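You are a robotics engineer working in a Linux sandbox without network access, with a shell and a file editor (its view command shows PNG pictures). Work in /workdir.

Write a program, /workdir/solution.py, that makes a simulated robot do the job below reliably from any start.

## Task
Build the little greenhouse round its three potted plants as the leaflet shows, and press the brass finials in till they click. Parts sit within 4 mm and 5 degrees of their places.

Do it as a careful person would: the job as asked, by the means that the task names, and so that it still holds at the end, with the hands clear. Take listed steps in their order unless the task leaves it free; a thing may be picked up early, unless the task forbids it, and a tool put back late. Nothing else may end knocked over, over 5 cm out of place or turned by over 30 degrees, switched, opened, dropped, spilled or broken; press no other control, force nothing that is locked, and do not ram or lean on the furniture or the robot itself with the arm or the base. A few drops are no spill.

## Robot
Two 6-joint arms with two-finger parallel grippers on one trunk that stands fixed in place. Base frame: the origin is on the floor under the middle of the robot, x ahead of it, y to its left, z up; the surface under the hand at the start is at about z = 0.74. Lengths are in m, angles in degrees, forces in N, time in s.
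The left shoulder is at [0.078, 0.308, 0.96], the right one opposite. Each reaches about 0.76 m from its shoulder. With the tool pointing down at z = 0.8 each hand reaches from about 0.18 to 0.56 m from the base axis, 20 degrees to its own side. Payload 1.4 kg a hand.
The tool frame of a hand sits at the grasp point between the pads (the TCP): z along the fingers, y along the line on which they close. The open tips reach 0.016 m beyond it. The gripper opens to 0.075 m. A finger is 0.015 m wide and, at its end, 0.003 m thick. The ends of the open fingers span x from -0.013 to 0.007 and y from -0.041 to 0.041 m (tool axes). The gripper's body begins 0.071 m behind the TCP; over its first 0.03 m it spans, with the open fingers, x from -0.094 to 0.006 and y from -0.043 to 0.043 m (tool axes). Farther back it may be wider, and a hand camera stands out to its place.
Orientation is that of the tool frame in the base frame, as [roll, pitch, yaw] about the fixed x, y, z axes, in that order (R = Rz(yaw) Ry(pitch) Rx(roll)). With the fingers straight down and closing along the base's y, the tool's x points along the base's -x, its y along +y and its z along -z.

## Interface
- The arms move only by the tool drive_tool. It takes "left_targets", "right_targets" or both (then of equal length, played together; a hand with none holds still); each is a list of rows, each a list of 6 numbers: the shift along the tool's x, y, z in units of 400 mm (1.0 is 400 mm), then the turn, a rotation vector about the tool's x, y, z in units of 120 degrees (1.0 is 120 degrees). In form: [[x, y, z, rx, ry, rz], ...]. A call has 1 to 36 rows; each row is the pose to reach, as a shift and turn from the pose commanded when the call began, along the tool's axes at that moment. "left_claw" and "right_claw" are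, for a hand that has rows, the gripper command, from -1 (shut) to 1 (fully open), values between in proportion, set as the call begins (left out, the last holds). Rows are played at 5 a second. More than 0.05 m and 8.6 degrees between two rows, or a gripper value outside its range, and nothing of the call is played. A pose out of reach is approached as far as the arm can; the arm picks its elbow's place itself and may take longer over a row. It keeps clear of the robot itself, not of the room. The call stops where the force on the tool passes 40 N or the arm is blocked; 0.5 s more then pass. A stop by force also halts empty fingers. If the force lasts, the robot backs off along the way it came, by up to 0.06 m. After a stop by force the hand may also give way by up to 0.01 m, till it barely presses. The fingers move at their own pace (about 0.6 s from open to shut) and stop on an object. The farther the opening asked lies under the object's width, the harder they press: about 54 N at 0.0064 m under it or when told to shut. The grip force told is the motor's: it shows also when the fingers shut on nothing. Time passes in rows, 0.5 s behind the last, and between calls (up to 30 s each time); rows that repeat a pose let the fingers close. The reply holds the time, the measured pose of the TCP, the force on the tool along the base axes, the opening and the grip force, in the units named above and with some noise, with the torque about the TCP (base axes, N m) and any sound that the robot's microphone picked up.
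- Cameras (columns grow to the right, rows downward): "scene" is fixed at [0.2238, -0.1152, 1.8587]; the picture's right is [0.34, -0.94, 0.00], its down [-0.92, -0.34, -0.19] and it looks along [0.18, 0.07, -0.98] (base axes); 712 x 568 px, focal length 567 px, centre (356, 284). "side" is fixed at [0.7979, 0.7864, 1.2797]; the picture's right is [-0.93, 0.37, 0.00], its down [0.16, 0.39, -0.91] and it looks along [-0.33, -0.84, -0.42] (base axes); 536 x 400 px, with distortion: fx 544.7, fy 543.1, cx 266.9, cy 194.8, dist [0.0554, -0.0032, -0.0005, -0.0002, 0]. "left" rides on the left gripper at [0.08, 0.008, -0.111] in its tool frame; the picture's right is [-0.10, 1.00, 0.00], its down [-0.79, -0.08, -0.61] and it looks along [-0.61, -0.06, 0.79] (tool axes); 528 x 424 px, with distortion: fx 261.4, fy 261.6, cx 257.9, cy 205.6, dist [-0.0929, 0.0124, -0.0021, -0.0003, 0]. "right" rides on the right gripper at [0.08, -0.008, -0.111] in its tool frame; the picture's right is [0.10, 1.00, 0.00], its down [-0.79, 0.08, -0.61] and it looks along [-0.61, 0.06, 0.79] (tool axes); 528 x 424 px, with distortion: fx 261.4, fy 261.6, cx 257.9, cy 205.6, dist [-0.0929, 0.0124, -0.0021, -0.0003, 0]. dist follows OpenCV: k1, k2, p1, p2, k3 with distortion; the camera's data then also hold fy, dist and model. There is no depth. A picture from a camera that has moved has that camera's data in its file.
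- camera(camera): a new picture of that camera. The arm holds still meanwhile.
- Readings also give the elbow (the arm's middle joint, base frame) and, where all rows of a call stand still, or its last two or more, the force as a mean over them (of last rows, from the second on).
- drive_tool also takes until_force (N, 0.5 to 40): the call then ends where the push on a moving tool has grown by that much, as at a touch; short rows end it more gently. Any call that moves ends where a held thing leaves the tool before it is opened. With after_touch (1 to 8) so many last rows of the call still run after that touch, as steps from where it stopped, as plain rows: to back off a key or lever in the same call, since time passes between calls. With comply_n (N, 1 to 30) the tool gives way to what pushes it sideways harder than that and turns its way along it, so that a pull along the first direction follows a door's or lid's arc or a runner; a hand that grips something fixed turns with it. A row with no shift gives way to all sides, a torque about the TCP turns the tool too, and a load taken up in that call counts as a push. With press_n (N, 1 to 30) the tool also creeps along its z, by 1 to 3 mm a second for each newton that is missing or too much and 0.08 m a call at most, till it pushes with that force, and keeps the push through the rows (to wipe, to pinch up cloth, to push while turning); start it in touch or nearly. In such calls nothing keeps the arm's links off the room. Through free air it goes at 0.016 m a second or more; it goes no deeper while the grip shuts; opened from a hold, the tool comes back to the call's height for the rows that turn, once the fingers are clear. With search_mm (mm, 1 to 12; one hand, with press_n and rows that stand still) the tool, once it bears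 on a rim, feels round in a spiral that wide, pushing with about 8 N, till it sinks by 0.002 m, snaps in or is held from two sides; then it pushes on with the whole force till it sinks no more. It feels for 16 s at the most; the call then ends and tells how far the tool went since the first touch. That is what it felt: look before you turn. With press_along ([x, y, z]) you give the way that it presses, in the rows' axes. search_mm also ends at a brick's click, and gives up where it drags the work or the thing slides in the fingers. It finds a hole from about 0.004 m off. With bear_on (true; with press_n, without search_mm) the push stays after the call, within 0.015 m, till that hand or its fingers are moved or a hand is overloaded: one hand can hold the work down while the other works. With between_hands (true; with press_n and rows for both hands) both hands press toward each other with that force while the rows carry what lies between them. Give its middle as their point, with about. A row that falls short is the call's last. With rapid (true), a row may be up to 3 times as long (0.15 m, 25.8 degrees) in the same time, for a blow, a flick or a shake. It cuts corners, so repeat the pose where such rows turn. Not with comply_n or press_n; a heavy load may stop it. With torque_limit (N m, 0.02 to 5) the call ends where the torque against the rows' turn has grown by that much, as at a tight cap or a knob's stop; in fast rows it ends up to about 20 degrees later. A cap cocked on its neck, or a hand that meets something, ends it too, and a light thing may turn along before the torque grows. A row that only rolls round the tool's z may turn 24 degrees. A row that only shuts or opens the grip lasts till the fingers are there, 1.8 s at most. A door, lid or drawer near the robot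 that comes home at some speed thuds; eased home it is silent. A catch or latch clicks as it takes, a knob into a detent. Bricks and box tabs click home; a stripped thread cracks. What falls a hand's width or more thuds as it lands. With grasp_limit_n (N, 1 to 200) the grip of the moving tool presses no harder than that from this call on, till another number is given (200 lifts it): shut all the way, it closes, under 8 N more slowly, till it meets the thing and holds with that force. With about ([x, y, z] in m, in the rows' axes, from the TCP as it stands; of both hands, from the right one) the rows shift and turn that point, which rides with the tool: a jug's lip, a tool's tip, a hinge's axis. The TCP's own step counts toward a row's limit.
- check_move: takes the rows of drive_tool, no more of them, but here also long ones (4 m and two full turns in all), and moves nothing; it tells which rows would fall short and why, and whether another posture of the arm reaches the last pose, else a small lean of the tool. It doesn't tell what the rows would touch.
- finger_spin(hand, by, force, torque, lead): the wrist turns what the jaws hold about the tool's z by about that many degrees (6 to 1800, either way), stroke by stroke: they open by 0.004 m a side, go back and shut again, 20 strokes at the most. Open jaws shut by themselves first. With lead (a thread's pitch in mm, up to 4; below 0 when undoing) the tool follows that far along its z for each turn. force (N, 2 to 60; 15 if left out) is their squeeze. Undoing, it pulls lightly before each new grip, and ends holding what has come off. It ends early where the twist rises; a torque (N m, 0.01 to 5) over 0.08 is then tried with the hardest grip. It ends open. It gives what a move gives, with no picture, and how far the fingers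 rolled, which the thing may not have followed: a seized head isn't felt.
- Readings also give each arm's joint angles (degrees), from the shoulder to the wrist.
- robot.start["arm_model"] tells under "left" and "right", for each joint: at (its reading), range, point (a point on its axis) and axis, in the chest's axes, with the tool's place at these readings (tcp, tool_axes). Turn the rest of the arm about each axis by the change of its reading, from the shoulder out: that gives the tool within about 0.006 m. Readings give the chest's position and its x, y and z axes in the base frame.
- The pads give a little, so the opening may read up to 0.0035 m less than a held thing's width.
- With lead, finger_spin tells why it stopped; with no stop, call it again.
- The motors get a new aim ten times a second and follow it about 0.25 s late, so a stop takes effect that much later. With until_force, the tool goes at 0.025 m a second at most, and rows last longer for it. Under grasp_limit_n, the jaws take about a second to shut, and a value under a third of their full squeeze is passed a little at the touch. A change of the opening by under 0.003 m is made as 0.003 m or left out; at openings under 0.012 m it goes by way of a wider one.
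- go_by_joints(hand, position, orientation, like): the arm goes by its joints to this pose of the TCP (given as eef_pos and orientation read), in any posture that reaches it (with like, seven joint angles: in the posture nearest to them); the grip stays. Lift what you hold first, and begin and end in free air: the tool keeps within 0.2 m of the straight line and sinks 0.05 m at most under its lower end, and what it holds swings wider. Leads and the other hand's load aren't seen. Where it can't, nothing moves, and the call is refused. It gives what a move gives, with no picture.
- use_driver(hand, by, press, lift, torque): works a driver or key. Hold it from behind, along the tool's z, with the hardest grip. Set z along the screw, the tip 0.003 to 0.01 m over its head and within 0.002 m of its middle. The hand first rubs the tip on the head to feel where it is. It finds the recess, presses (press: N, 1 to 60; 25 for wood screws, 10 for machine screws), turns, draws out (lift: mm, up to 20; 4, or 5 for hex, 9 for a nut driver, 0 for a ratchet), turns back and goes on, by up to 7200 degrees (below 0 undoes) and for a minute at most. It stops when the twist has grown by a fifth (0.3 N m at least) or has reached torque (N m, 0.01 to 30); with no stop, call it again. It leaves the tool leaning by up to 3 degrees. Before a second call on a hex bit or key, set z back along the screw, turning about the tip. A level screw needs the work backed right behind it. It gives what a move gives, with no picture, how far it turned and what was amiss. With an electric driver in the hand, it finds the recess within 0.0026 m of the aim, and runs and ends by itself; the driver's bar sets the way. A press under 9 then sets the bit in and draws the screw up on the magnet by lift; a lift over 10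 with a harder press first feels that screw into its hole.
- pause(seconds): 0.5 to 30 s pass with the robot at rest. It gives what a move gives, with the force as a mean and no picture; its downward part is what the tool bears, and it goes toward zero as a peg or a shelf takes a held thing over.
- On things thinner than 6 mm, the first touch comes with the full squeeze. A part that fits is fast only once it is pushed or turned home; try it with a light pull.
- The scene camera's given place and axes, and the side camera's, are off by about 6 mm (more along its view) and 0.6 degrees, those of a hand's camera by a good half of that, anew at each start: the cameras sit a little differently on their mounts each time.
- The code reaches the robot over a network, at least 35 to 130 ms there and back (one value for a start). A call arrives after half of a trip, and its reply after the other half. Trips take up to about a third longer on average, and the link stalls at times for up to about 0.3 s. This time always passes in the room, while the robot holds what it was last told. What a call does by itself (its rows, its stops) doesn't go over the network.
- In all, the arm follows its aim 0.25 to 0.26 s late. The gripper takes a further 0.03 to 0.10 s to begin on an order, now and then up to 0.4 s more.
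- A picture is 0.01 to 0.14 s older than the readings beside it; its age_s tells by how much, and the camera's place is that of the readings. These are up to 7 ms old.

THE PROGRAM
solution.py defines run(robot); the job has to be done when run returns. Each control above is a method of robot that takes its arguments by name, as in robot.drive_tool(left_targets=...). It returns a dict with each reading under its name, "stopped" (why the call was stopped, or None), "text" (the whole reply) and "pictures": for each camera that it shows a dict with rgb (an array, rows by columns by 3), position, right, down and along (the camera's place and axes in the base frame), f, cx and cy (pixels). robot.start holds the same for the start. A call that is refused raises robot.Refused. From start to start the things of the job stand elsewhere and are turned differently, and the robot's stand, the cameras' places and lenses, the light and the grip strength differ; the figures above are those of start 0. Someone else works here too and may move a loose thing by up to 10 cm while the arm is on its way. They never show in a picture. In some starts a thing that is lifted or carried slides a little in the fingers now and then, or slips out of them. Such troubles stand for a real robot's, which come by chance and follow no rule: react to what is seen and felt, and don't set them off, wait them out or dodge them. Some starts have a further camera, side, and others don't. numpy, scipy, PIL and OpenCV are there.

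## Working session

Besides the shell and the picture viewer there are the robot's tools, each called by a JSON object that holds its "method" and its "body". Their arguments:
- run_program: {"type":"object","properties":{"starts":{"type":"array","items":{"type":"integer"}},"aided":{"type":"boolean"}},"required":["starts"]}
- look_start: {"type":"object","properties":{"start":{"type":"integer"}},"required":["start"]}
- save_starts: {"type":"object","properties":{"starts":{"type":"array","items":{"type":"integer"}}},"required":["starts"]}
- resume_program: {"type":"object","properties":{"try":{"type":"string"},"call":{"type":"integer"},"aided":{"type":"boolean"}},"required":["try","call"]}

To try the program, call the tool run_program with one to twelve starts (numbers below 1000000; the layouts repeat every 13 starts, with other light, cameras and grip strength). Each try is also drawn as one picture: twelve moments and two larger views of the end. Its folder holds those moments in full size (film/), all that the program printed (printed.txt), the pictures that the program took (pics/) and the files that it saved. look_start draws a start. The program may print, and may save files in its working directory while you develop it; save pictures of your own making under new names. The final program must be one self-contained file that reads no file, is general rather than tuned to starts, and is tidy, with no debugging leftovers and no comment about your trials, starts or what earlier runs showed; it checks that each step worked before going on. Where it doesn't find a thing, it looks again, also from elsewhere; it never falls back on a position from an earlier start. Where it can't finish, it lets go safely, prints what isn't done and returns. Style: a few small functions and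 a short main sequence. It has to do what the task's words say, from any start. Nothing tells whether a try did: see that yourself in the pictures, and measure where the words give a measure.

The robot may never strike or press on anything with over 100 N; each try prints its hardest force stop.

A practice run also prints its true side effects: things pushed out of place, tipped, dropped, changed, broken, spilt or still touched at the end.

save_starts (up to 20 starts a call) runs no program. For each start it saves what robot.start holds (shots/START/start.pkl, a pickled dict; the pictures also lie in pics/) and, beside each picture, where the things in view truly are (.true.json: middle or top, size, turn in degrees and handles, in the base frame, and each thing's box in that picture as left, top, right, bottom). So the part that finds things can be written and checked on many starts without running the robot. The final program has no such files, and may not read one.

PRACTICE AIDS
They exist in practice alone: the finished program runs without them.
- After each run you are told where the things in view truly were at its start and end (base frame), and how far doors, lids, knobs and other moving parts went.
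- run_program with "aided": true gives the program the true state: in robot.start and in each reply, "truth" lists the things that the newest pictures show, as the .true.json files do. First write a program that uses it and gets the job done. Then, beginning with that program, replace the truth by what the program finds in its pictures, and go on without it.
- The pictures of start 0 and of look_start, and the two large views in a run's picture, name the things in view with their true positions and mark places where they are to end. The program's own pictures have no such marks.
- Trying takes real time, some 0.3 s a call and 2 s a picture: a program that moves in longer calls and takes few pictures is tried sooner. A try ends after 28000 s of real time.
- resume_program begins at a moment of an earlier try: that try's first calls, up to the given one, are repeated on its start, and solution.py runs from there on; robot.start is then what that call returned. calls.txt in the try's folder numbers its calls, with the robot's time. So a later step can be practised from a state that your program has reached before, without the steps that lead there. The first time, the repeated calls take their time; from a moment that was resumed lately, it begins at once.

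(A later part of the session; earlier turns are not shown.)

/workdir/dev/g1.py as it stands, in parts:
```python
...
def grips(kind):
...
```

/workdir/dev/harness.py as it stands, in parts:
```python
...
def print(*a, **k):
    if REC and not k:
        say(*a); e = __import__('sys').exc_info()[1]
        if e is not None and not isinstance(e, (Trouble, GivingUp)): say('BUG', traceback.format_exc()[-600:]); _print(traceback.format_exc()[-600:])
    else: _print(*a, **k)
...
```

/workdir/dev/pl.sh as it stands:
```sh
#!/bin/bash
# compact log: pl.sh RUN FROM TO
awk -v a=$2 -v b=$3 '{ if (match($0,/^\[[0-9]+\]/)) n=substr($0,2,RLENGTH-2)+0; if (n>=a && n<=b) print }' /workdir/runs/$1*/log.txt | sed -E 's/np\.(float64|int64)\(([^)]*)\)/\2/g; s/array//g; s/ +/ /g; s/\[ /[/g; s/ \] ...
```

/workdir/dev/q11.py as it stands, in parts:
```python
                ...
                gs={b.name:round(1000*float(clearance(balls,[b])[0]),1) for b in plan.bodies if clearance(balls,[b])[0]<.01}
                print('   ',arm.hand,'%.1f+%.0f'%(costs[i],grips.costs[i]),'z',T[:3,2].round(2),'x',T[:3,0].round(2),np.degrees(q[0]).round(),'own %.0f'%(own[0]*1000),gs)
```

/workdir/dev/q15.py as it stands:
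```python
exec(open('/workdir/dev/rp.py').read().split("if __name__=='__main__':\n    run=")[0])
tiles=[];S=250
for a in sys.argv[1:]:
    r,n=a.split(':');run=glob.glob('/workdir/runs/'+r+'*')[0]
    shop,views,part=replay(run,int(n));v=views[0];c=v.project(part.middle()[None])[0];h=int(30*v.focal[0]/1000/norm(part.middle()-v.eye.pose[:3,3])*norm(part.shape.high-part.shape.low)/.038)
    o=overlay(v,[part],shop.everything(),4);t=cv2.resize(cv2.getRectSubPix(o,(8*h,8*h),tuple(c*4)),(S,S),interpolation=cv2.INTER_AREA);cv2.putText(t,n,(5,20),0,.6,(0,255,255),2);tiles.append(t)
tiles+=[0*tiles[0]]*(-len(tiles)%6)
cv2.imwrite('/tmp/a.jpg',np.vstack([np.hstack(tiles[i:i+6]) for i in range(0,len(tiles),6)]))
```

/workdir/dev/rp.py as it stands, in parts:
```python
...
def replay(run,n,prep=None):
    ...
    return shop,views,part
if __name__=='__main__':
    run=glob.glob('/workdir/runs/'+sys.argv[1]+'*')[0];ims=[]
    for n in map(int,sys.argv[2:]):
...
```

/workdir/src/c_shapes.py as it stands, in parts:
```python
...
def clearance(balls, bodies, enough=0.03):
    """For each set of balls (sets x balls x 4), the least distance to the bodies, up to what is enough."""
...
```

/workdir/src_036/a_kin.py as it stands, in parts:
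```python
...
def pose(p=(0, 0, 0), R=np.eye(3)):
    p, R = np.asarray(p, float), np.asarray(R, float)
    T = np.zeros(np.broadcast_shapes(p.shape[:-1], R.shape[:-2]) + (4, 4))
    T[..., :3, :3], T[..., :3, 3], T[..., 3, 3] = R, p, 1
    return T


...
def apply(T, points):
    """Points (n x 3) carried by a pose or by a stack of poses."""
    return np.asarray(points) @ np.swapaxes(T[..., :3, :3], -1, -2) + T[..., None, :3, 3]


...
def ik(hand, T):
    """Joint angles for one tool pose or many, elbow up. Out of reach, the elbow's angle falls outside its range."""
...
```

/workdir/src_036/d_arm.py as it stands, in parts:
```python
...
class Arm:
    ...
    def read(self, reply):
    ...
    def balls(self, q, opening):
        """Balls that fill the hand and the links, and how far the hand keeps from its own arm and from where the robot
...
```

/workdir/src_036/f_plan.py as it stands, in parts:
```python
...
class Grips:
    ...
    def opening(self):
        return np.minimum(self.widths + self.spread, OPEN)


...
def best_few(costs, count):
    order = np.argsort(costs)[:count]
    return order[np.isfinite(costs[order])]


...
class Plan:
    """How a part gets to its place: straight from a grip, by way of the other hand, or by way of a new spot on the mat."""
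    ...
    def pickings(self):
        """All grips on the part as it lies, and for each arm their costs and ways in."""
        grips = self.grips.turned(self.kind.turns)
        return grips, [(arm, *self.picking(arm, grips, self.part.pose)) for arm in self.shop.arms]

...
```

{"method": "run_program", "body": {"starts": [20,25,16,35]}}

```text
start 20: the program ran to its end; ended at 2361 s after 1419 calls; force stops 3, the hardest at 42 N; side effects: none; picture: runs/037_start20/film.png
truly, at the start (base frame, m): small aloe pot middle [0.346, -0.104, 0.778], turned 27.0 degrees; small moss pot middle [0.37, 0.023, 0.778], turned -115.0 degrees; small houseleek pot middle [0.452, -0.066, 0.778], turned 154.0 degrees; corner post middle [0.66, 0.3, 0.816], turned -90.0 degrees; corner post middle [0.6, 0.3, 0.816], turned -90.0 degrees; corner post middle [0.54, 0.3, 0.816], turned -90.0 degrees; corner post middle [0.48, 0.3, 0.816], turned -90.0 degrees; wide pane middle [0.67, 0.16, 0.798], turned -90.0 degrees; narrow pane middle [0.566, 0.16, 0.798], turned -90.0 degrees; wide pane middle [0.618, 0.16, 0.798], turned -90.0 degrees; narrow pane middle [0.514, 0.16, 0.798], turned -90.0 degrees; eaves frame middle [0.652, -0.376, 0.755], turned 93.0 degrees; ridge bar middle [0.447, -0.425, 0.758], turned 0.0 degrees; gable middle [0.455, 0.16, 0.776], turned -90.0 degrees; roof pane middle [0.526, -0.219, 0.758], turned 173.0 degrees; gable middle [0.395, 0.16, 0.776], turned -90.0 degrees
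truly, at the end (base frame, m): small aloe pot middle [0.554, -0.01, 0.799], turned -62.0 degrees; small moss pot middle [0.555, -0.058, 0.799], turned -174.0 degrees; small houseleek pot middle [0.556, -0.107, 0.799], turned 112.0 degrees; corner post middle [0.509, 0.021, 0.82], turned -89.0 degrees; corner post middle [0.601, 0.022, 0.82], turned 1.0 degrees; corner post middle [0.511, -0.14, 0.82], turned -89.0 degrees; corner post middle [0.603, -0.138, 0.82], turned -179.0 degrees; wide pane middle [0.51, -0.059, 0.819], turned -89.0 degrees; narrow pane middle [0.554, 0.021, 0.819], turned 1.0 degrees; wide pane middle [0.602, -0.058, 0.819], turned -89.0 degrees; narrow pane middle [0.556, -0.139, 0.819], turned -179.0 degrees; eaves frame middle [0.557, -0.058, 0.876], turned 91.0 degrees; ridge bar middle [0.557, -0.059, 0.921], turned 91.0 degrees; gable middle [0.558, -0.124, 0.899], turned -179.0 degrees; roof pane middle [0.517, -0.059, 0.916], turned -89.0 degrees; gable middle [0.556, 0.008, 0.899], turned -179.0 degrees
[173] A setback: the finial is not where it was seen.
[245] REPLY drive_tool stopped in row 2 (left hand): the force on the tool passed its limit at 42 N (the readings are from after the stop); the comman
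[246] A setback: the fingers do not get round the finial.
[250] A setback: no grip on the finial will do.
[319] A setback: the fingers do not get round the finial.
[345] A setback: the fingers do not get round the finial.
[357] REPLY drive_tool stopped in row 3 (right hand): the force on the tool passed its limit at 40 N (the readings are from after the stop); the comma
[358] A setback: the finial is out of reach.
[388] A setback: the fingers do not get round the finial.
[404] REPLY drive_tool stopped in row 3 (left hand): the force on the tool passed its limit at 40 N (the readings are from after the stop); the comman
[405] A setback: the finial is out of reach.
[431] A setback: the fingers do not get round the finial.
[459] A setback: the fingers do not get round the finial.
[970] A setback: the eaves is stuck.
[1259] A setback: the finial does not show in the hand.
[1419] The greenhouse is built.
[1419] END t=2361 real=1788 mat [-3.9  5.9  0.7]

start 25: the program ran to its end; ended at 2946 s after 1953 calls; force stops 0; side effects: gh finial1 on the floor; picture: runs/037_start25/film.png
truly, at the start (base frame, m): small aloe pot middle [0.415, -0.11, 0.778], turned -131.0 degrees; small moss pot middle [0.414, 0.098, 0.778], turned -69.0 degrees; small houseleek pot middle [0.326, -0.069, 0.769], turned -41.0 degrees; corner post middle [0.66, 0.35, 0.816], turned -90.0 degrees; corner post middle [0.6, 0.35, 0.816], turned -90.0 degrees; corner post middle [0.54, 0.35, 0.816], turned -90.0 degrees; corner post middle [0.48, 0.35, 0.816], turned -90.0 degrees; wide pane middle [0.67, 0.21, 0.798], turned -90.0 degrees; narrow pane middle [0.566, 0.21, 0.798], turned -90.0 degrees; wide pane middle [0.618, 0.21, 0.798], turned -90.0 degrees; narrow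 pane middle [0.514, 0.21, 0.798], turned -90.0 degrees; eaves frame middle [0.621, -0.232, 0.755], turned 80.0 degrees; ridge bar middle [0.429, -0.38, 0.758], turned -18.0 degrees; gable middle [0.455, 0.21, 0.776], turned -90.0 degrees; roof pane middle [0.483, -0.245, 0.758], turned 94.0 degrees; gable middle [0.395, 0.21, 0.776], turned -90.0 degrees
truly, at the end (base frame, m): small aloe pot middle [0.544, 0.049, 0.799], turned -125.0 degrees; small moss pot middle [0.548, -0.001, 0.799], turned -167.0 degrees; small houseleek pot middle [0.555, -0.049, 0.799], turned -35.0 degrees; corner post middle [0.496, 0.076, 0.82], turned -85.0 degrees; corner post middle [0.603, -0.075, 0.82], turned -85.0 degrees; corner post middle [0.588, 0.084, 0.82], turned 5.0 degrees; corner post middle [0.511, -0.084, 0.82], turned -85.0 degrees; wide pane middle [0.595, 0.005, 0.819], turned -85.0 degrees; narrow pane middle [0.556, -0.079, 0.819], turned -175.0 degrees; wide pane middle [0.503, -0.003, 0.819], turned -85.0 degrees; narrow pane middle [0.542, 0.08, 0.819], turned 5.0 degrees; eaves frame middle [0.55, 0.001, 0.876], turned 95.0 degrees; ridge bar middle [0.549, 0.002, 0.923], turned -85.0 degrees; gable middle [0.543, 0.066, 0.899], turned 5.0 degrees; roof pane middle [0.484, -0.238, 0.758], turned 95.0 degrees; gable middle [0.556, -0.066, 0.899], turned -175.0 degrees
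[162] A setback: no grip on the finial will do.
[209] A setback: no grip on the finial will do.
[297] REPLY drive_tool None thud, thud, thud, thud
[1602] A setback: the finial does not go in.
[1649] A setback: the finial has not clicked.
[1665] A setback: the finial has not clicked.
[1682] A setback: no grip on the finial will do.
[1788] A setback: the finial is not where it was seen.
[1845] A setback: no finial is in sight.
[1896] A setback: no finial is in sight.
[1949] Stopped: no finial is in sight.
[1953] Not built in: finial, roof, roof.
[1953] END t=2946 real=2376 mat [-0.6  6.8 -0. ]

start 16: the program ran to its end; ended at 2231 s after 1332 calls; force stops 1, the hardest at 40 N; side effects: none; picture: runs/037_start16/film.png
truly, at the start (base frame, m): small aloe pot middle [0.325, -0.042, 0.769], turned 122.0 degrees; small moss pot middle [0.35, 0.262, 0.778], turned -89.0 degrees; small houseleek pot middle [0.405, -0.034, 0.778], turned 113.0 degrees; corner post middle [0.66, 0.4, 0.816], turned -90.0 degrees; corner post middle [0.6, 0.4, 0.816], turned -90.0 degrees; corner post middle [0.54, 0.4, 0.816], turned -90.0 degrees; corner post middle [0.48, 0.4, 0.816], turned -90.0 degrees; wide pane middle [0.67, 0.26, 0.798], turned -90.0 degrees; narrow pane middle [0.566, 0.26, 0.798], turned -90.0 degrees; wide pane middle [0.618, 0.26, 0.798], turned -90.0 degrees; narrow pane middle [0.514, 0.26, 0.798], turned -90.0 degrees; eaves frame middle [0.637, -0.274, 0.755], turned 3.0 degrees; ridge bar middle [0.42, -0.321, 0.758], turned -3.0 degrees; gable middle [0.455, 0.26, 0.776], turned -90.0 degrees; roof pane middle [0.495, -0.19, 0.758], turned -90.0 degrees; gable middle [0.395, 0.26, 0.776], turned -90.0 degrees
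truly, at the end (base frame, m): small aloe pot middle [0.555, 0.087, 0.799], turned 137.0 degrees; small moss pot middle [0.554, 0.038, 0.799], turned -90.0 degrees; small houseleek pot middle [0.556, -0.01, 0.799], turned 175.0 degrees; corner post middle [0.51, 0.117, 0.82], turned 0.0 degrees; corner post middle [0.602, 0.118, 0.82], turned -90.0 degrees; corner post middle [0.511, -0.043, 0.82], turned -90.0 degrees; corner post middle [0.603, -0.042, 0.82], turned 90.0 degrees; wide pane middle [0.602, 0.038, 0.819], turned -90.0 degrees; narrow pane middle [0.556, -0.042, 0.819], turned 0.0 degrees; wide pane middle [0.51, 0.038, 0.819], turned -90.0 degrees; narrow pane middle [0.555, 0.118, 0.819], turned 1.0 degrees; eaves frame middle [0.557, 0.038, 0.876], turned 90.0 degrees; ridge bar middle [0.557, 0.038, 0.921], turned -90.0 degrees; gable middle [0.557, 0.104, 0.899], turned 1.0 degrees; roof pane middle [0.518, 0.037, 0.916], turned -89.0 degrees; gable middle [0.558, -0.028, 0.899], turned -180.0 degrees
[948] REPLY drive_tool stopped in row 3 (left hand): the force on the tool passed its limit at 40 N (the readings are from after the stop); the comman
[949] A setback: the finial is out of reach.
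[1067] A setback: the finial is not where it was seen.
[1182] A setback: the finial does not go in.
[1332] The greenhouse is built.
[1332] END t=2231 real=1797 mat [-4.4  3.   0.5]

start 35: the program ran to its end; ended at 1892 s after 1131 calls; force stops 0; side effects: none; picture: runs/037_start35/film.png
truly, at the start (base frame, m): small aloe pot middle [0.271, 0.096, 0.778], turned -54.0 degrees; small moss pot middle [0.247, -0.067, 0.778], turned -82.0 degrees; small houseleek pot middle [0.443, 0.176, 0.778], turned -101.0 degrees; corner post middle [0.56, 0.4, 0.816], turned -90.0 degrees; corner post middle [0.5, 0.4, 0.816], turned -90.0 degrees; corner post middle [0.44, 0.4, 0.816], turned -90.0 degrees; corner post middle [0.38, 0.4, 0.816], turned -90.0 degrees; wide pane middle [0.57, 0.26, 0.798], turned -90.0 degrees; narrow pane middle [0.466, 0.26, 0.798], turned -90.0 degrees; wide pane middle [0.518, 0.26, 0.798], turned -90.0 degrees; narrow pane middle [0.414, 0.26, 0.798], turned -90.0 degrees; eaves frame middle [0.525, -0.22, 0.755], turned -90.0 degrees; ridge bar middle [0.347, -0.325, 0.758], turned 0.0 degrees; gable middle [0.355, 0.26, 0.776], turned -90.0 degrees; roof pane middle [0.395, -0.19, 0.758], turned -90.0 degrees; gable middle [0.295, 0.26, 0.776], turned -90.0 degrees
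truly, at the end (base frame, m): small aloe pot middle [0.464, 0.085, 0.799], turned -84.0 degrees; small moss pot middle [0.463, 0.036, 0.799], turned 38.0 degrees; small houseleek pot middle [0.463, -0.011, 0.799], turned -56.0 degrees; corner post middle [0.419, 0.116, 0.82], turned 0.0 degrees; corner post middle [0.511, 0.116, 0.82], turned 180.0 degrees; corner post middle [0.419, -0.044, 0.82], turned 90.0 degrees; corner post middle [0.511, -0.044, 0.82], turned 180.0 degrees; wide pane middle [0.419, 0.036, 0.819], turned -90.0 degrees; narrow pane middle [0.465, -0.044, 0.819], turned 0.0 degrees; wide pane middle [0.511, 0.036, 0.819], turned -90.0 degrees; narrow pane middle [0.466, 0.116, 0.819], turned 180.0 degrees; eaves frame middle [0.466, 0.035, 0.876], turned 90.0 degrees; ridge bar middle [0.466, 0.035, 0.921], turned 90.0 degrees; gable middle [0.466, -0.031, 0.899], turned 0.0 degrees; roof pane middle [0.506, 0.034, 0.916], turned -90.0 degrees; gable middle [0.466, 0.101, 0.899], turned 0.0 degrees
[476] A setback: the wide does not go in.
[972] REPLY drive_tool stopped in row 5 (left hand): the arm was blocked; the commanded pose is now the measured one None
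[1131] The greenhouse is built.
[1131] END t=1892 real=1516 mat [ 4.5  0.6 -0.1]
```

```bash
cd /workdir; cp -r src src_037; sh dev/pl.sh 037_start25 150 302 | grep -av "stock\|search scene\|blur" | cut -c1-190
```

```text
[153] look r [-0.7 0.3 -0.6] l [-0.1 -0.1 -0.2] yellow 0.79 [0.2 -0.7 0.1 0.5 0.1 0]
[153] DONE yellow [0.2 -0.7 0.1 0.5 0.1 0]
[153] === 3 post t=264 real=227
[161] move_mat (([-97.9, -2.6, 0 , 0 , 0 , 10.6]),)
[162] pick cost inf
[162] A setback: no grip on the finial will do.
[162] peer (['finial'], ([-225.5, 186.]))
[165] look l [1.8 0.5 0.7] 
[166] search eye ['finial'] []
[169] peer (['finial'], ([-180., 420]))
[172] look l [-0.1 0.4 0.2] 
[173] search eye ['finial'] []
[173] peer (['finial'], ([10., 420]))
[176] look l [0.4 -0.8 0.8] 
[177] search eye ['finial'] []
[177] peer (['finial'], ([-180., 270]))
[180] look l [0.1 -0.3 0.4] 
[181] search eye ['finial'] []
[181] peer (['finial'], ([10., 270]))
[184] look l [0.4 -0.3 -0.1] 
[185] search eye ['finial'] []
[185] peer (['finial'], ([-180., 120]))
[188] look l [-1.5 -0.1 -1.1] 
[189] search eye ['finial'] []
[189] peer (['finial'], ([10., 120]))
[192] look l [-1.4 0.1 0.2] 
[193] search eye ['finial'] []
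[193] peer (['finial'], ([-180., -30]))
[196] look r [2.4 0.1 2.2] 
[197] search eye ['finial'] []
[197] peer (['finial'], ([10., -30]))
[200] look r [-0.7 0.8 1.] 
[201] search eye ['finial'] []
[201] peer (['finial'], ([-180., -180]))
[204] look r [3. -0.5 1.7] 
[205] search eye ['finial'] []
[205] peer (['finial'], ([10., -180]))
[208] look r [1.3 0.8 1.7] 
[209] search eye ['finial'] [('finial', 0.28, [-217.0, 148.0, -3.0])]
[209] pick cost inf
[209] A setback: no grip on the finial will do.
[209] peer (['finial'], ([-222.7, 164.1]))
[212] look l [1.2 1.6 0.8] 
[213] search eye ['finial'] []
[218] peer (['finial'], ([200.1, -416.3]))
[221] look r [0.2 9.6 -1.9] 
[222] search eye ['finial'] []
[222] peer (['finial'], ([-180., 420]))
[225] look l [0.6 0.3 0.1] 
[226] search eye ['finial'] []
[226] peer (['finial'], ([10., 420]))
[229] look l [0.7 -0.3 0.5] 
[230] search eye ['finial'] []
[230] peer (['finial'], ([-180., 270]))
[233] look l [0.2 -0.5 0.2] 
[234] search eye ['finial'] []
[234] peer (['finial'], ([10., 270]))
[237] look l [0.4 -0.8 0.1] 
[238] search eye ['finial'] []
[238] peer (['finial'], ([-180., 120]))
[241] look l [-0.7 0.2 -0.6] 
[242] search eye ['finial'] []
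[242] peer (['finial'], ([10., 120]))
[245] look l [-0.1 -2.1 0.6] 
[246] search eye ['finial'] []
[246] peer (['finial'], ([-180., -30]))
[249] look r [-1.3 1.1 2.] 
[250] search eye ['finial'] []
[250] peer (['finial'], ([10., -30]))
[253] look r [-1.1 0.5 1.2] 
[254] search eye ['finial'] []
[254] peer (['finial'], ([-180., -180]))
[257] look r [1.8 0.3 1.5] 
[258] search eye ['finial'] []
[258] peer (['finial'], ([10., -180]))
[261] look r [1.1 -0.1 1.9] 
[262] search eye ['finial'] []
[262] peer (['finial'], ([-180., -330]))
[265] look r [2.1 1.8 0.8] 
[266] search eye ['finial'] []
[266] peer (['finial'], ([10., -330]))
[269] look r [0.3 1.4 0.3] 
[270] search eye ['finial'] []
[270] slide ('mat at', ([0., 0., 0]), 'handle left', ([-132.7, -25.3, 0]))
[275] peer (['finial'], ([-224.3, 186.2]))
[278] look l [0.7 1.3 0.1] 
[279] search eye ['finial'] [('finial', 0.37, [-227.0, 205.0, -3.0])]
[282] look l [1.4 0.5 0.2] 
[283] settle True 0 [1.1 0.9 0.2] [0 -0.4 0.1] n 0.7 bend 70
[284] look l [-0.7 0.2 -0.6] 
[285] settle True 0 [0.1 -0.1 -0.8] [0.1 0 -0.1] n 0.4 bend 71
[286] look l [-0.1 -0.1 -0.1] 
[288] settle True 1 [0.3 0 0.4] [-0.1 -0.2 -0.2] n 0.3 bend 71
[289] grip 200 op 18.7 [0.1 -0.2 0 0 0 0] q [-21. 49. -5. 46. 0 68.]
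[290] stroke l [-4.5 0.1 -0.8 -0.3 -0.7 0.1] left [-7.3 -2.4 0.9] F [13.3 1.6 0.8]
[291] stroke l [-1.2 -0.2 -0.5 -0.2 -0.6 0.1] left [-10.3 -2.9 1.3] F [14.7 2.6 -0.4]
[292] stroke l [-2.7 0.4 -0.3 0 0.1 -0.1] left [-8.6 -3.6 1.7] F [18.4 3.1 -0.6]
[293] stroke l [-5.3 -0.5 -0.6 0.2 0.5 0.4] left [-5.9 -3.6 2.3] F [18.7 3.1 -1.2]
[294] stroke l [-11.6 -3.7 0.2 0.1 0.9 1.1] left [0.5 -0.9 2.] F [18.6 3.3 0.1]
[295] stroke l [-13.3 -4.6 0.4 0 0 1.1] left [1.6 1.4 1.7] F [17.2 1.5 -0.4]
[296] stroke l [-9.1 -1.8 -0.2 -0.4 -0.3 0.6] left [-3. 0.7 2.] F [19.3 1.8 -0.4]
[297] REPLY drive_tool None thud, thud, thud, thud
[297] stroke l [-11.1 -1.7 0.1 0 0.1 0.9] left [-0.9 0.7 1.9] F [18.4 1. -1.2]
[298] stroke l [-9.9 -1.4 -0.1 0 0.1 0.8] left [-2.1 0 2.] F [17.2 2.4 -0.7]
[299] stroke l [-11.9 -1.8 0.3 0.1 0.3 1.] left [-0.1 0 1.7] F [19.3 1.7 -1.4]
[300] stroke l [-12.7 -2.2 0.2 -0.1 0.2 0.9] left [0.7 0 1.5] F [19.6 2.3 -1.5]
[301] stroke l [-13.4 -2.5 0 0 0 1.2] left [1.4 0 1.5] F [18.1 1.6 -1.4]
[302] stroke l [-14.7 -2.7 0.1 0.1 0.1 1.3] left [2.7 0.2 1.5] F [14.7 1.9 1.4]
```

View /workdir/runs/037_start20/film.png

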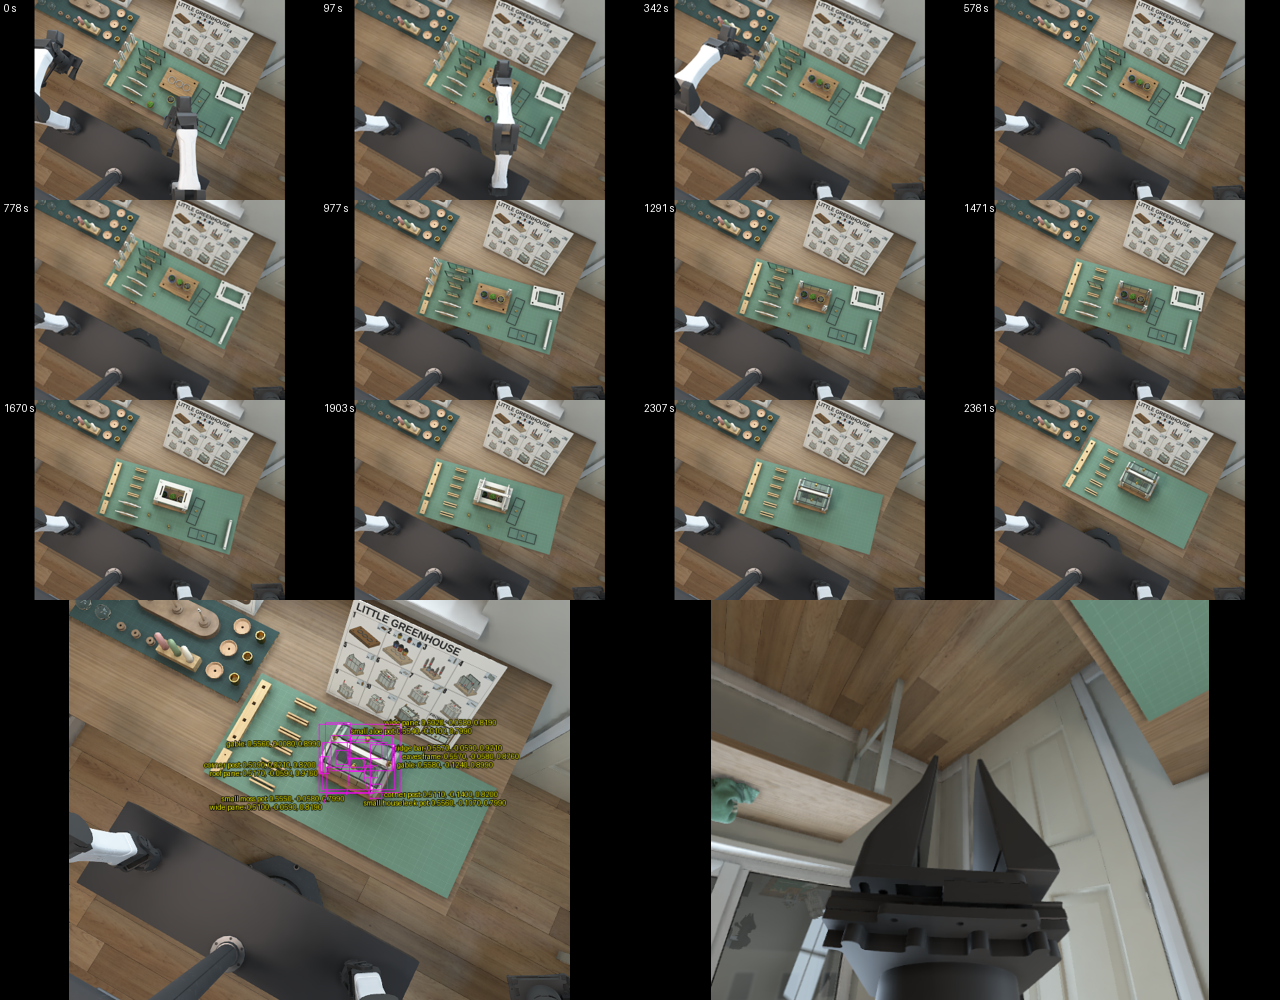

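```bash
cd /workdir; sh dev/pl.sh 037_start20 165 500 | grep -av "stock\|search\|blur\|peer\|look [lr] \[[^]]*\] $" | cut -c1-170 | head -90
```

```text
[166] look l [2.7 -1.6 4.5] finial 0.51 [0 0.2 32.9 179.2 0 0]
[169] pick cost 12.2
[169] take ('finial', 'left', 'at', ([-223.9, 177.7, -3.1]), 'tilt', 22.0, 'w', 12.0, ([-11.1, 0 , 23.6]))
[172] look l [0.2 1.6 0] finial 0.39 [-0.1 -0.2 1.3 0 -0.1 0]
[173] look l [0 0 0] finial 0.27 [0.1 -1.6 2. -4. 0.1 0]
[173] A setback: the finial is not where it was seen.
[220] pick cost 5.7
[220] take ('finial', 'left', 'at', ([-229.6, 161.1, -3.]), 'tilt', 23.0, 'w', 4.0, ([-11.5, 0 , -4.8]))
[223] look l [0.8 2.4 -0.6] finial 0.60 [0 -4.3 17.2 -16.8 0 0]
[228] pick cost 12.3
[228] take ('finial', 'left', 'at', ([-223.9, 177.9, -3.1]), 'tilt', 37.0, 'w', 12.0, ([-9.5, 0 , 26.3]))
[231] look l [1.7 -0.2 1.7] finial 0.48 [0 0.1 0 0.2 0 0]
[233] look l [0.8 -0.1 0.8] finial 0.55 [0 0 -0.4 0.4 0 0]
[235] look l [1.2 0.2 0.3] finial 0.47 [0 0 -0.2 0.3 0 0]
[237] look l [-0.6 -0.1 0] finial 0.59 [0 -0.4 0 -0.4 0 0]
[245] REPLY drive_tool stopped in row 2 (left hand): the force on the tool passed its limit at 42 N (the readings are from after the stop); the commanded pose is now the 
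[246] settle False 8 [-2.6 -0.2 -9.8] [1.2 1.5 -0.2] n 5.5 bend 132
[246] A setback: the fingers do not get round the finial.
[250] pick cost inf
[250] A setback: no grip on the finial will do.
[289] pick cost 5.6
[289] take ('finial', 'right', 'at', ([-232.2, 194.1, -3.1]), 'tilt', 7.0, 'w', 4.0, ([-12.4, 0 , 1.6]))
[294] look r [1.4 -1.4 -3.9] finial 0.49 [0 -3.6 19.6 -157.2 0 0]
[297] pick cost 12.0
[297] take ('finial', 'right', 'at', ([-223.6, 176.2, -3.]), 'tilt', 38.0, 'w', 12.0, ([-9.5, 0 , 11.7]))
[300] look r [1. -2.5 -3.7] finial 0.69 [0 0 0.6 0 0 0]
[302] look r [0.4 -0.7 -0.5] finial 0.71 [0 0.1 0.2 -0.1 0 0]
[304] look r [0.5 -0.3 0.1] finial 0.80 [0 -0.1 0.2 0.8 -0.1 0]
[319] settle False 14 [-0.7 -1.8 -10.3] [-0.6 -0.1 -0.4] n 5.7 bend 72
[319] A setback: the fingers do not get round the finial.
[323] pick cost 12.6
[323] take ('finial', 'left', 'at', ([-223.8, 177.2, -2.9]), 'tilt', 22.0, 'w', 12.0, ([-11.1, 0 , 23.6]))
[326] look l [0.3 1.6 -0.4] finial 0.44 [0.1 -0.9 1.7 -2.5 0.1 0]
[328] look l [0.4 0.4 0.2] finial 0.60 [-0.1 0.2 -0.9 -0.1 -0.1 0]
[330] look l [-0.1 0.1 -0.1] finial 0.61 [0 0.2 -0.5 0.5 -0.1 0]
[345] settle False 14 [3.7 -2.2 -0.2] [-0.4 -0.8 -0.1] n 3.7 bend 117
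[345] A setback: the fingers do not get round the finial.
[349] pick cost 13.0
[349] take ('finial', 'right', 'at', ([-223.2, 177.6, -2.9]), 'tilt', 38.0, 'w', 12.0, ([-9.5, 0 , 11.7]))
[352] look r [0.9 -2.2 -2.9] finial 0.64 [0 0.5 -0.2 0 0 0]
[354] look r [-0.4 -0.3 -0.4] finial 0.66 [0 0.2 -0.1 0.6 0 0]
[356] look r [-0.2 -0.6 -0.5] finial 0.76 [0 0 -0.1 0.4 0 0]
[357] REPLY drive_tool stopped in row 3 (right hand): the force on the tool passed its limit at 40 N (the readings are from after the stop); the commanded pose is now the
[358] A setback: the finial is out of reach.
[362] pick cost 12.9
[362] take ('finial', 'left', 'at', ([-223.8, 177.1, -2.9]), 'tilt', 37.0, 'w', 12.0, ([-9.5, 0 , 26.3]))
[365] look l [0 1.7 -0.7] finial 0.63 [0 -0.1 -0.1 0.3 0 0]
[367] look l [-0.1 0.7 -0.3] finial 0.68 [0 0.1 0.3 0.5 0 0]
[369] look l [-0.3 -0.5 0.2] finial 0.63 [0 0 0.3 0.4 0 0]
[371] look l [1.1 0.8 0] finial 0.72 [0 0.1 0 0.1 0 0]
[373] look l [-0.2 0 -0.2] finial 0.65 [0 0 0.1 0.4 0 0]
[388] settle False 14 [0.4 -0.4 -7.8] [2.8 -1.1 -0.1] n 5.0 bend 126
[388] A setback: the fingers do not get round the finial.
[392] pick cost 13.3
[392] take ('finial', 'left', 'at', ([-224.1, 177.6, -2.9]), 'tilt', 37.0, 'w', 12.0, ([-9.5, 0 , 26.3]))
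[395] look l [0.8 -0.2 1.3] finial 0.57 [0 0.3 0.1 0 0 0]
[397] look l [0.6 0.2 0.3] finial 0.58 [0.2 -0.1 0 0.5 0.2 0]
[399] look l [-0.1 -0.5 0.6] finial 0.62 [0 -0.1 0 -0.3 0 0]
[401] look l [0.8 0.3 0.2] finial 0.61 [0 0 -0.2 0 0 0]
[403] look l [-0.3 -0.4 0.3] finial 0.55 [0 -0.1 0 0.5 0 0]
[404] REPLY drive_tool stopped in row 3 (left hand): the force on the tool passed its limit at 40 N (the readings are from after the stop); the commanded pose is now the 
[405] A setback: the finial is out of reach.
[409] pick cost 15.5
[409] take ('finial', 'left', 'at', ([-224.1, 177.6, -3.1]), 'tilt', 30.0, 'w', 12.0, ([-10.4, 0 , 25.]))
[412] look l [0.9 0 1.] finial 0.58 [0 0.2 0 -1.1 0 0]
[414] look l [0.3 0.1 0.3] finial 0.61 [0 0.1 -0.1 0.3 0 0]
[416] look l [0.3 -0.3 0.4] finial 0.68 [0 0 0.1 0.8 0 0]
[431] settle False 14 [-4.8 4.7 -8.1] [2.3 1. 0.4] n 4.5 bend 129
[431] A setback: the fingers do not get round the finial.
[435] pick cost 14.9
[435] take ('finial', 'right', 'at', ([-224.3, 177.6, -3.1]), 'tilt', 30.0, 'w', 12.0, ([-10.4, 0 , 13.]))
[438] look r [0.3 -0.9 -2.1] finial 0.69 [0 0.2 0.1 -1. 0 0]
[440] look r [-0.7 -0.1 -0.3] finial 0.65 [0 0 0.3 -0.3 0 0]
[442] look r [0.2 0 0.2] finial 0.63 [0 0.1 -0.1 0.2 0 0]
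[444] look r [0.4 -1. -0.8] finial 0.72 [0 0 0.1 0.4 0 0]
[459] settle False 14 [-0.6 0.7 -10.1] [0.4 -0.8 -0.1] n 5.6 bend 63
[459] A setback: the fingers do not get round the finial.
[463] pick cost 12.3
[463] take ('finial', 'left', 'at', ([-224.6, 177.9, -3.]), 'tilt', 15.0, 'w', 12.0, ([-11.6, 0 , 15.9]))
[466] look l [0.2 0.9 -0.4] finial 0.40 [0.1 0 0.5 -0.2 0.1 0]
[468] look l [0.3 -0.4 0.3] finial 0.44 [0 0.2 -0.3 0.2 0 0]
[470] look l [-0.4 0.2 0.3] finial 0.49 [0 0 -0.3 -0.3 0 0]
[472] look l [0.6 0 0] finial 0.43 [0 -0.1 -0.1 1.7 0 0]
[474] look l [-0.2 0.2 -0.1] finial 0.53 [0 0 0.1 -1.8 0 0]
[489] settle False 14 [3.8 -0.5 -1.2] [-0.2 -1.5 -0.2] n 3.8 bend 82
[490] grip 200 op 11.4 [4.9 -0.6 -0.7 0.1 -1.4 -0.2] q [-41. 48. 6. 49. 9. 36.]
[491] set_down ('left', ([363.7, -97.7, 754.9]))
[494] look l [1.7 1.4 -0.7] finial 0.78 [-1.4 -0.1 -0.6 -0.1 0.3 0]
[495] sink False 0 [[-11.6, 1.6, -1.9]] F [0.3 -1.5 1.1]
```

```bash
cd /workdir; sh dev/pl.sh 037_start16 936 975 | grep -av "stock\|search\|blur\|peer" | cut -c1-190
```

```text
[938] refind base [-1.4 -1.9 0 0 0 -0.3]
[938] pick cost 3.9
[938] take ('finial', 'left', 'at', ([-104.9, 318.6, 6.2]), 'tilt', 30.0, 'w', 12.0, ([-10.4, 0 , 25.]))
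[941] look l [0.6 -0.2 0.9] finial 0.61 [0.1 0.3 2.1 0.4 0.1 0]
[943] look l [0.5 -0.3 0] finial 0.52 [0 0 0.4 0.3 0 0]
[945] look l [0.3 -1. 0.1] finial 0.63 [0.2 0 4.5 0.5 0.1 0]
[947] look l [0.2 0.2 -0.1] finial 0.58 [0 -0.1 -0.6 0 0 0]
[948] REPLY drive_tool stopped in row 3 (left hand): the force on the tool passed its limit at 40 N (the readings are from after the stop); the commanded pose is now the measured one None
[949] A setback: the finial is out of reach.
[953] pick cost 5.5
[953] take ('finial', 'left', 'at', ([-108.9, 323.5, 6.]), 'tilt', 15.0, 'w', 12.0, ([-11.6, 0 , 22.1]))
[956] look l [3.1 -2.7 1.9] finial 0.79 [0 0 -2.7 -0.3 0 0]
[958] look l [0.7 -0.7 0.4] finial 0.84 [0 0 -0.2 0.2 0 0]
[960] look l [0.4 -0.7 0.3] finial 0.77 [0 -0.1 -0.5 -0.2 0 0]
[975] settle False 14 [1. 0.7 -0.5] [0.1 -0.3 0.2] n 1.5 bend 140
```

```bash
cd /workdir; python dev/q15.py 037_start16:{941,943,945,947,956,960} 037_start20:{166,172,223,294,300,466} | cut -c1-150;  sh dev/pl.sh 037_start16 975 1215 | grep -av "stock\|search\|blur\|peer\|settle True" | cut -c1-160
```

```text
941 finial 0.61 [(np.float64(0.64), 33)] [ 0.1  0.3  2.1  0.4  0.1 -0. ] 1.1s
943 finial 0.52 [(np.float64(0.54), 29)] [ 0.  -0.   0.4  0.3  0.  -0. ] 0.8s
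945 finial 0.63 [(np.float64(0.62), 18)] [0.2 0.  4.5 0.5 0.1 0. ] 0.8s
947 finial 0.58 [(np.float64(0.6), 16)] [-0.  -0.1 -0.6  0.  -0.   0. ] 0.8s
956 finial 0.79 [(np.float64(0.76), 33)] [ 0.   0.  -2.7 -0.3  0.  -0. ] 0.3s
960 finial 0.77 [(np.float64(0.76), 46)] [-0.  -0.1 -0.5 -0.2  0.   0. ] 0.4s
166 finial 0.51 [(np.float64(0.51), 37)] [  0.    0.2  32.9 179.2  -0.   -0. ] 0.4s
172 finial 0.39 [(np.float64(0.39), 31)] [-0.1 -0.2  1.3  0.  -0.1 -0. ] 0.6s
223 finial 0.60 [(np.float64(0.6), 42)] [  0.   -4.3  17.2 -16.8  -0.    0. ] 0.4s
294 finial 0.49 [(np.float64(0.49), 35)] [  -0.    -3.6   19.6 -157.2   -0.     0. ] 0.4s
300 finial 0.69 [(np.float64(0.69), 33)] [-0.   0.   0.6  0.  -0.   0. ] 0.4s
466 finial 0.40 [(np.float64(0.41), 41)] [ 0.1 -0.   0.5 -0.2  0.1 -0. ] 0.5s
[975] settle False 14 [1. 0.7 -0.5] [0.1 -0.3 0.2] n 1.5 bend 140
[976] grip 200 op 11.6 [4.5 2.7 0.9 0.7 -1.2 0.1] q [32. 13. 64. 7. -14. -107.]
[977] set_in_place ('left', 'opening', 11.6, 'tilt', 75.0, 'drop', 0.002)
[985] look l [0 0.1 -0.5] r [-0.5 1.2 4.] finial 0.63 [-1.2 0.2 0.7 0.4 0.6 0]
[989] look l [-0.5 0 -0.7] r [0 0.2 0.1] finial 0.72 [-0.1 0 0 0.2 0.3 0]
[998] dip 13.2 [0.4 0.1 -9.3] F [-2.7 1.1 1.8]
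[999] dip 5.8 [0 -0.3 -0.4] F [-2.2 1.5 1.2]
[1000] dip 8.4 [0.3 0.1 -4.9] F [-3. 2. 1.9]
[1000] sink True 0 [[-0.7, 0.2, 1.6]] F [-3. 2. 1.9]
[1000] sink True 0 [[-0.7, 0.2, 0.6]] F [-3. 2. 1.9]
[1003] look l [0 0.1 0.4] r [-0.1 0.3 0.2] finial 0.62 [0.8 -0.1 0.1 0.1 -0.5 0]
[1007] look l [0.2 0.2 -0.3] r [0 0.1 0.2] finial 0.75 [0.3 0 1.3 0.1 -0.3 0]
[1007] clinch (([1.4, -76.1, 174.2]),)
[1010] look r [-3.6 0.6 -4.2] ridge 0.54 [1.8 0.1 0 0 0 0.1]
[1012] look r [-0.6 0.1 -0.7] ridge 0.60 [-0.1 0 0.1 0 0 -0.1]
[1014] look r [-0.3 0.2 -0.3] ridge 0.41 [0 0 0.1 -0.1 0 -0.1]
[1016] look r [-0.5 0.1 -1.] ridge 0.43 [0 0 0.1 0 0 0]
[1018] REPLY drive_tool None snap
[1018] grip 30 op 44.5 [0.7 0.8 -0.5 -0.1 0.2 0.1] q [21. 21. 49. -53. 40 -101.]
[1020] DONE finial [1.5 0 1.3 -0.1 -0.2 -45.]
[1020] === 16 finial t=1645 real=1337
[1027] pick cost 7.9
[1027] take ('finial', 'left', 'at', ([-4.1, 161. , 6.3]), 'tilt', 7.0, 'w', 12.0, ([-11.9, 0 , 20.6]))
[1030] look l [-0.8 -1.3 0.1] finial 0.82 [0.3 1.1 5.3 -0.8 0 0]
[1032] look l [0.2 -0.4 0] finial 0.85 [0 -0.1 -0.3 -0.5 0 0]
[1034] look l [-0.2 -0.3 0] finial 0.87 [0 0.2 0.4 0.8 0 0]
[1036] grip 200 op 11.6 [-0.6 0.6 -0.3 0.2 0.1 -0.2] q [-17. 40 12. 36. 7. -68.]
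[1037] set_down ('left', ([321. , -94.7, 754.9]))
[1040] look l [0.5 2. -2.] finial 0.87 [-0.3 0.2 -0.1 -0.1 -0.2 0]
[1042] sink True 1 [[2.0, -1.0, -0.7]] F [-1.6 0.5 4.8]
[1050] pick cost 3.5
[1050] take ('finial', 'left', 'at', ([-169.7, -95.3, 5.9]), 'tilt', 45.0, 'w', 12.0, ([-8.5, 0 , 27.5]))
[1055] look l [-0.2 1.2 -1.5] finial 0.29 [0 0 9.4 5.3 0 0]
[1056] look l [0 0 0] finial 0.41 [0 0 34.2 -179.7 0 0]
[1061] pick cost 3.4
[1061] take ('finial', 'left', 'at', ([-167. , -93.1, 5.9]), 'tilt', 45.0, 'w', 12.0, ([-8.5, 0 , 27.5]))
[1066] look l [2. 2.7 -1.3] finial 0.31 [0 1.7 5.5 5.6 0 0]
[1067] look l [0 0 0] finial 0.31 [0 0 0 0 0 0]
[1067] A setback: the finial is not where it was seen.
[1070] look r [-7.8 0.9 0.1] 
[1081] look r [-0.5 2.5 -1.8] 
[1085] look l [0.5 -0.4 0.9] 
[1089] look l [-0.4 -0.4 0] 
[1093] look l [1.5 0.2 0.3] 
[1097] look l [-0.2 0.5 0.4] 
[1101] look l [1.4 0 -1.4] 
[1102] pick cost 5.2
[1102] take ('finial', 'right', 'at', ([-158.1, -73.6, 5.9]), 'tilt', 30.0, 'w', 12.0, ([-10.4, 0 , 25.]))
[1105] look r [-2.3 1.5 0.8] finial 0.69 [-0.1 -0.2 23.5 178. 0 -0.1]
[1110] pick cost 4.1
[1110] take ('finial', 'left', 'at', ([-167.5, -95.1, 6.]), 'tilt', 37.0, 'w', 12.0, ([-9.5, 0 , 26.3]))
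[1115] look l [0 0.8 -1.1] finial 0.89 [0 0 0.2 0.7 0 0]
[1117] look l [1.5 0.9 0] finial 0.89 [0 0.2 0 0 0 0]
[1119] look l [0.9 0.9 -0.4] finial 0.89 [0 0.1 0.2 0.4 0 0]
[1122] grip 200 op 11.6 [-0.2 -0.2 0 0.1 -0.1 0] q [-47. 41. 14. 12. -30 48.]
[1123] set_in_place ('left', 'opening', 11.6, 'tilt', 53.0, 'drop', 0.002)
[1129] look l [0.4 -1.6 1.9] r [-2.7 1.7 2.1] finial 0.76 [-1.7 0 -0.1 -0.1 1.3 0]
[1138] look l [0.5 0 0] r [-0.4 0.2 0.3] finial 0.63 [-0.1 0 0.2 -0.1 0.3 0]
[1144] dip 11.4 [0.4 0.6 -6.3] F [-1.9 3.2 2.4]
[1145] dip 7.1 [0.5 0.6 -0.7] F [-2. 2.6 3.1]
[1146] dip 9.6 [1.1 1.1 -0.4] F [-1.5 3. 2.4]
[1149] look l [0.4 0.6 -0.3] r [-0.3 0.3 0.1] finial 0.62 [-0.7 0 2. 0 -0.5 0]
[1153] dip 13.3 [-0.1 0.2 -12.2] F [-0.6 1.7 1.4]
[1153] sink True 0 [[0.3, -0.3, -1.1]] F [-0.6 1.7 1.4]
[1156] push 2.5 [-0.6 0.9 -0.7 0.3 0.3 0.1] F [-0.8 1.8 2.8] op 11.6
[1158] push 5.0 [-0.8 0.3 -2.4 0 0.5 0] F [-1.1 1. 6.9] op 11.6
[1159] sink True 6 [[0.4, -1.7, -1.1]] F [-1. 0.5 4.7]
[1162] look l [0.6 0 1.2] r [-0.4 0.4 0.1] finial 0.66 [-0.1 -0.1 0.8 0 -0.4 0]
[1165] push 2.5 [-0.4 0.6 -0.9 0.1 0.3 0] F [-0.5 1.6 4.1] op 11.6
[1167] push 5.0 [-0.5 -0.3 -1.9 -0.1 0.3 0] F [-0.4 0.8 6.8] op 11.6
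[1168] sink False 6 [[0.2, -1.1, -2.7]] F [-1.1 -0.2 3.1]
[1171] look l [0.3 0.1 0.1] r [-0.3 0.3 0.1] finial 0.58 [-0.1 0 0.6 0.1 -0.5 0]
[1174] push 2.5 [-0.6 0.8 -1. 0.1 0.4 0.1] F [-1.4 1.6 4.3] op 11.6
[1176] push 5.0 [-0.5 -0.3 -2.3 -0.1 0.4 0] F [-1.3 1.2 6.] op 11.6
[1177] sink False 6 [[0.3, -1.0, -3.4]] F [-2.3 0.5 2.4]
[1180] look l [0.3 0.3 0.2] r [-0.3 0.2 0] finial 0.59 [-0.1 0 0.5 0 -0.4 0]
[1182] grip 200 op 11.6 [0 0 0.2 0 0 0] q [-48. 32. 1. 55. 54. 94.]
[1182] A setback: the finial does not go in.
[1182] set_in_place ('left', 'opening', 11.6, 'tilt', 53.0, 'drop', 0.002)
[1190] look l [-0.8 -2.5 2.1] r [0.3 -0.5 1.7] finial 0.73 [0.7 0.3 -4.4 0.1 2.6 0]
[1194] look l [0 -0.4 0.9] r [-0.1 0 0.1] finial 0.74 [0 0.1 -0.1 0.2 0.2 0.1]
[1195] dip 11.7 [0.7 0.3 -11.7] F [-1.7 0.1 0.5]
[1195] sink True 0 [[-0.7, 0.1, 0.1]] F [-1.7 0.1 0.5]
[1195] sink True 0 [[-0.7, 0.1, -0.9]] F [-1.7 0.1 0.5]
[1198] look l [-0.2 -0.3 0.1] r [0 0 0.1] finial 0.74 [0.3 0 -0.7 0.1 -0.1 0]
[1202] look l [-0.4 -0.3 0.2] r [0 0 -0.2] finial 0.66 [0.2 0.1 0.6 0 0 0]
[1202] clinch (([1.5, 76.2, 173.5]),)
[1207] look l [0.9 -1. 2.5] ridge 0.49 [-0.1 0 0 0.1 0 0]
[1209] look l [-0.1 0.1 -0.7] ridge 0.60 [-0.1 0 0.1 0.1 0 0]
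[1211] look l [0 -0.2 0.2] ridge 0.70 [0 -0.1 0.2 0 0 0]
[1213] REPLY drive_tool None snap
[1213] grip 30 op 44.4 [0.8 -0.8 0.4 -0.2 -0.1 0.3] q [-14. 14. 60 -56. -42. 102.]
```

View /tmp/a.jpg

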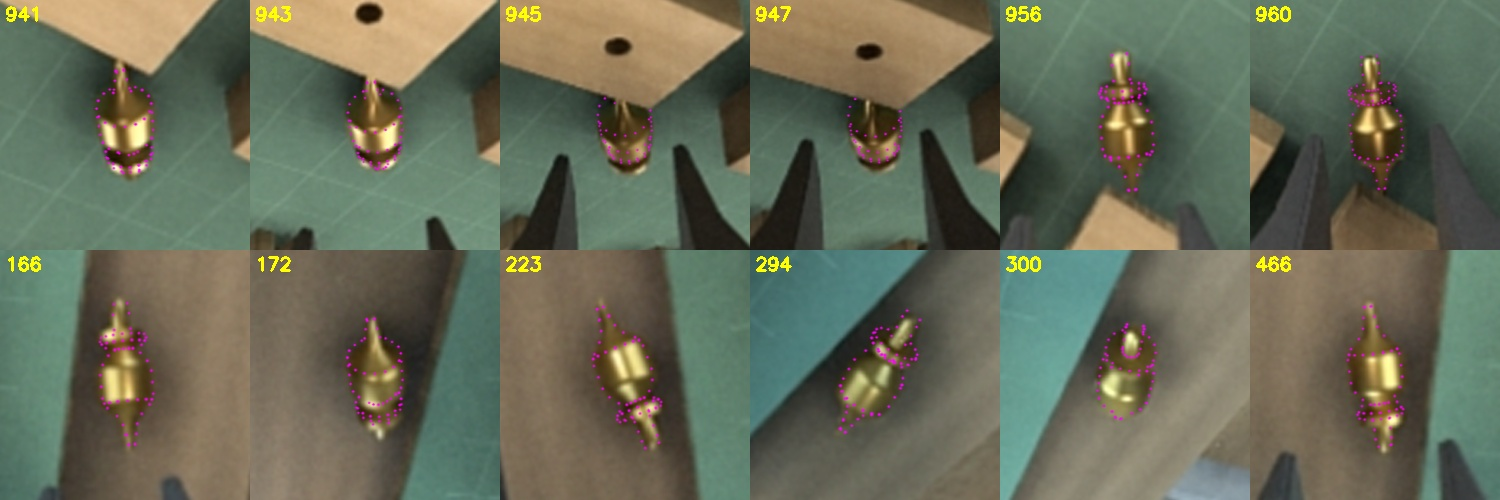

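```bash
cd /workdir; cat > dev/q16.py <<'E'
exec(open('/workdir/dev/rp.py').read().split("if __name__=='__main__':\n    run=")[0])
for a in sys.argv[1:]:
    r,n=a.split(':');run=glob.glob('/workdir/runs/'+r+'*')[0]
    shop,views,part=replay(run,int(n))
    plan=Plan(shop,part,np.eye(4),0);grips,opts=plan.pickings();print((apply(part.local,part.shape.middle)[0]*1000).round(1),'axis',(100*part.local[:3,2]).round(),'up',(100*part.pose[2,:3]).round(1))
    for arm,costs,ways in opts:
      for w in (.012,.004):
        for i in best_few(np.where(np.isclose(grips.widths,w),costs+grips.costs,np.inf),1):
            T=pose(.003*Z)@part.pose@grips.poses[i];q=arm.ik(T[None]);balls,own=arm.balls(q,grips.opening()[i:i+1])
            gs={b.name:round(1000*float(clearance(balls,[b])[0]),1) for b in plan.bodies if clearance(balls,[b])[0]<.01}
            print('   ',arm.hand,w,'%.1f+%.0f'%(costs[i],grips.costs[i]),'z',(100*T[:3,2]).round(),'y',(100*T[:3,1]).round(),'own %.0f'%(own[0]*1000),gs)
E
python dev/q16.py 037_start20:231 037_start20:466 | cut -c1-170
```

```text
231 finial 0.48 [(np.float64(0.46), 35)] [ 0.   0.1  0.   0.2  0.  -0. ] 0.4s
[-227.5  194.6   -3.1] axis [-21.  98.   0.] up [-100.    0.    0.]
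    left 0.012 12.7+0 z [ 10. -49. -87.] y [-98. -20.   0.] own 36 {'mat': -1.8, 'room': 2.7}
    right 0.012 12.3+0 z [-12.  60. -79.] y [-98. -20.   0.] own 36 {'mat': -2.0, 'room': 3.1}
466 finial 0.40 [(np.float64(0.41), 41)] [ 0.1 -0.   0.5 -0.2  0.1 -0. ] 0.5s
[-228.4  195.    -3. ] axis [-22.  98.   0.] up [-100.    0.    0.]
    left 0.012 10.1+0 z [ 11. -49. -87.] y [98. 21. -0.] own 36 {'mat': -1.2, 'room': 3.4}
    left 0.004 12.1+4 z [ -6.  25. -97.] y [98. 21. -0.] own 36 {'mat': -1.9, 'room': 4.1}
    right 0.012 10.0+0 z [-13.  59. -79.] y [-98. -21.   0.] own 36 {'mat': -1.1, 'room': 3.2}
```

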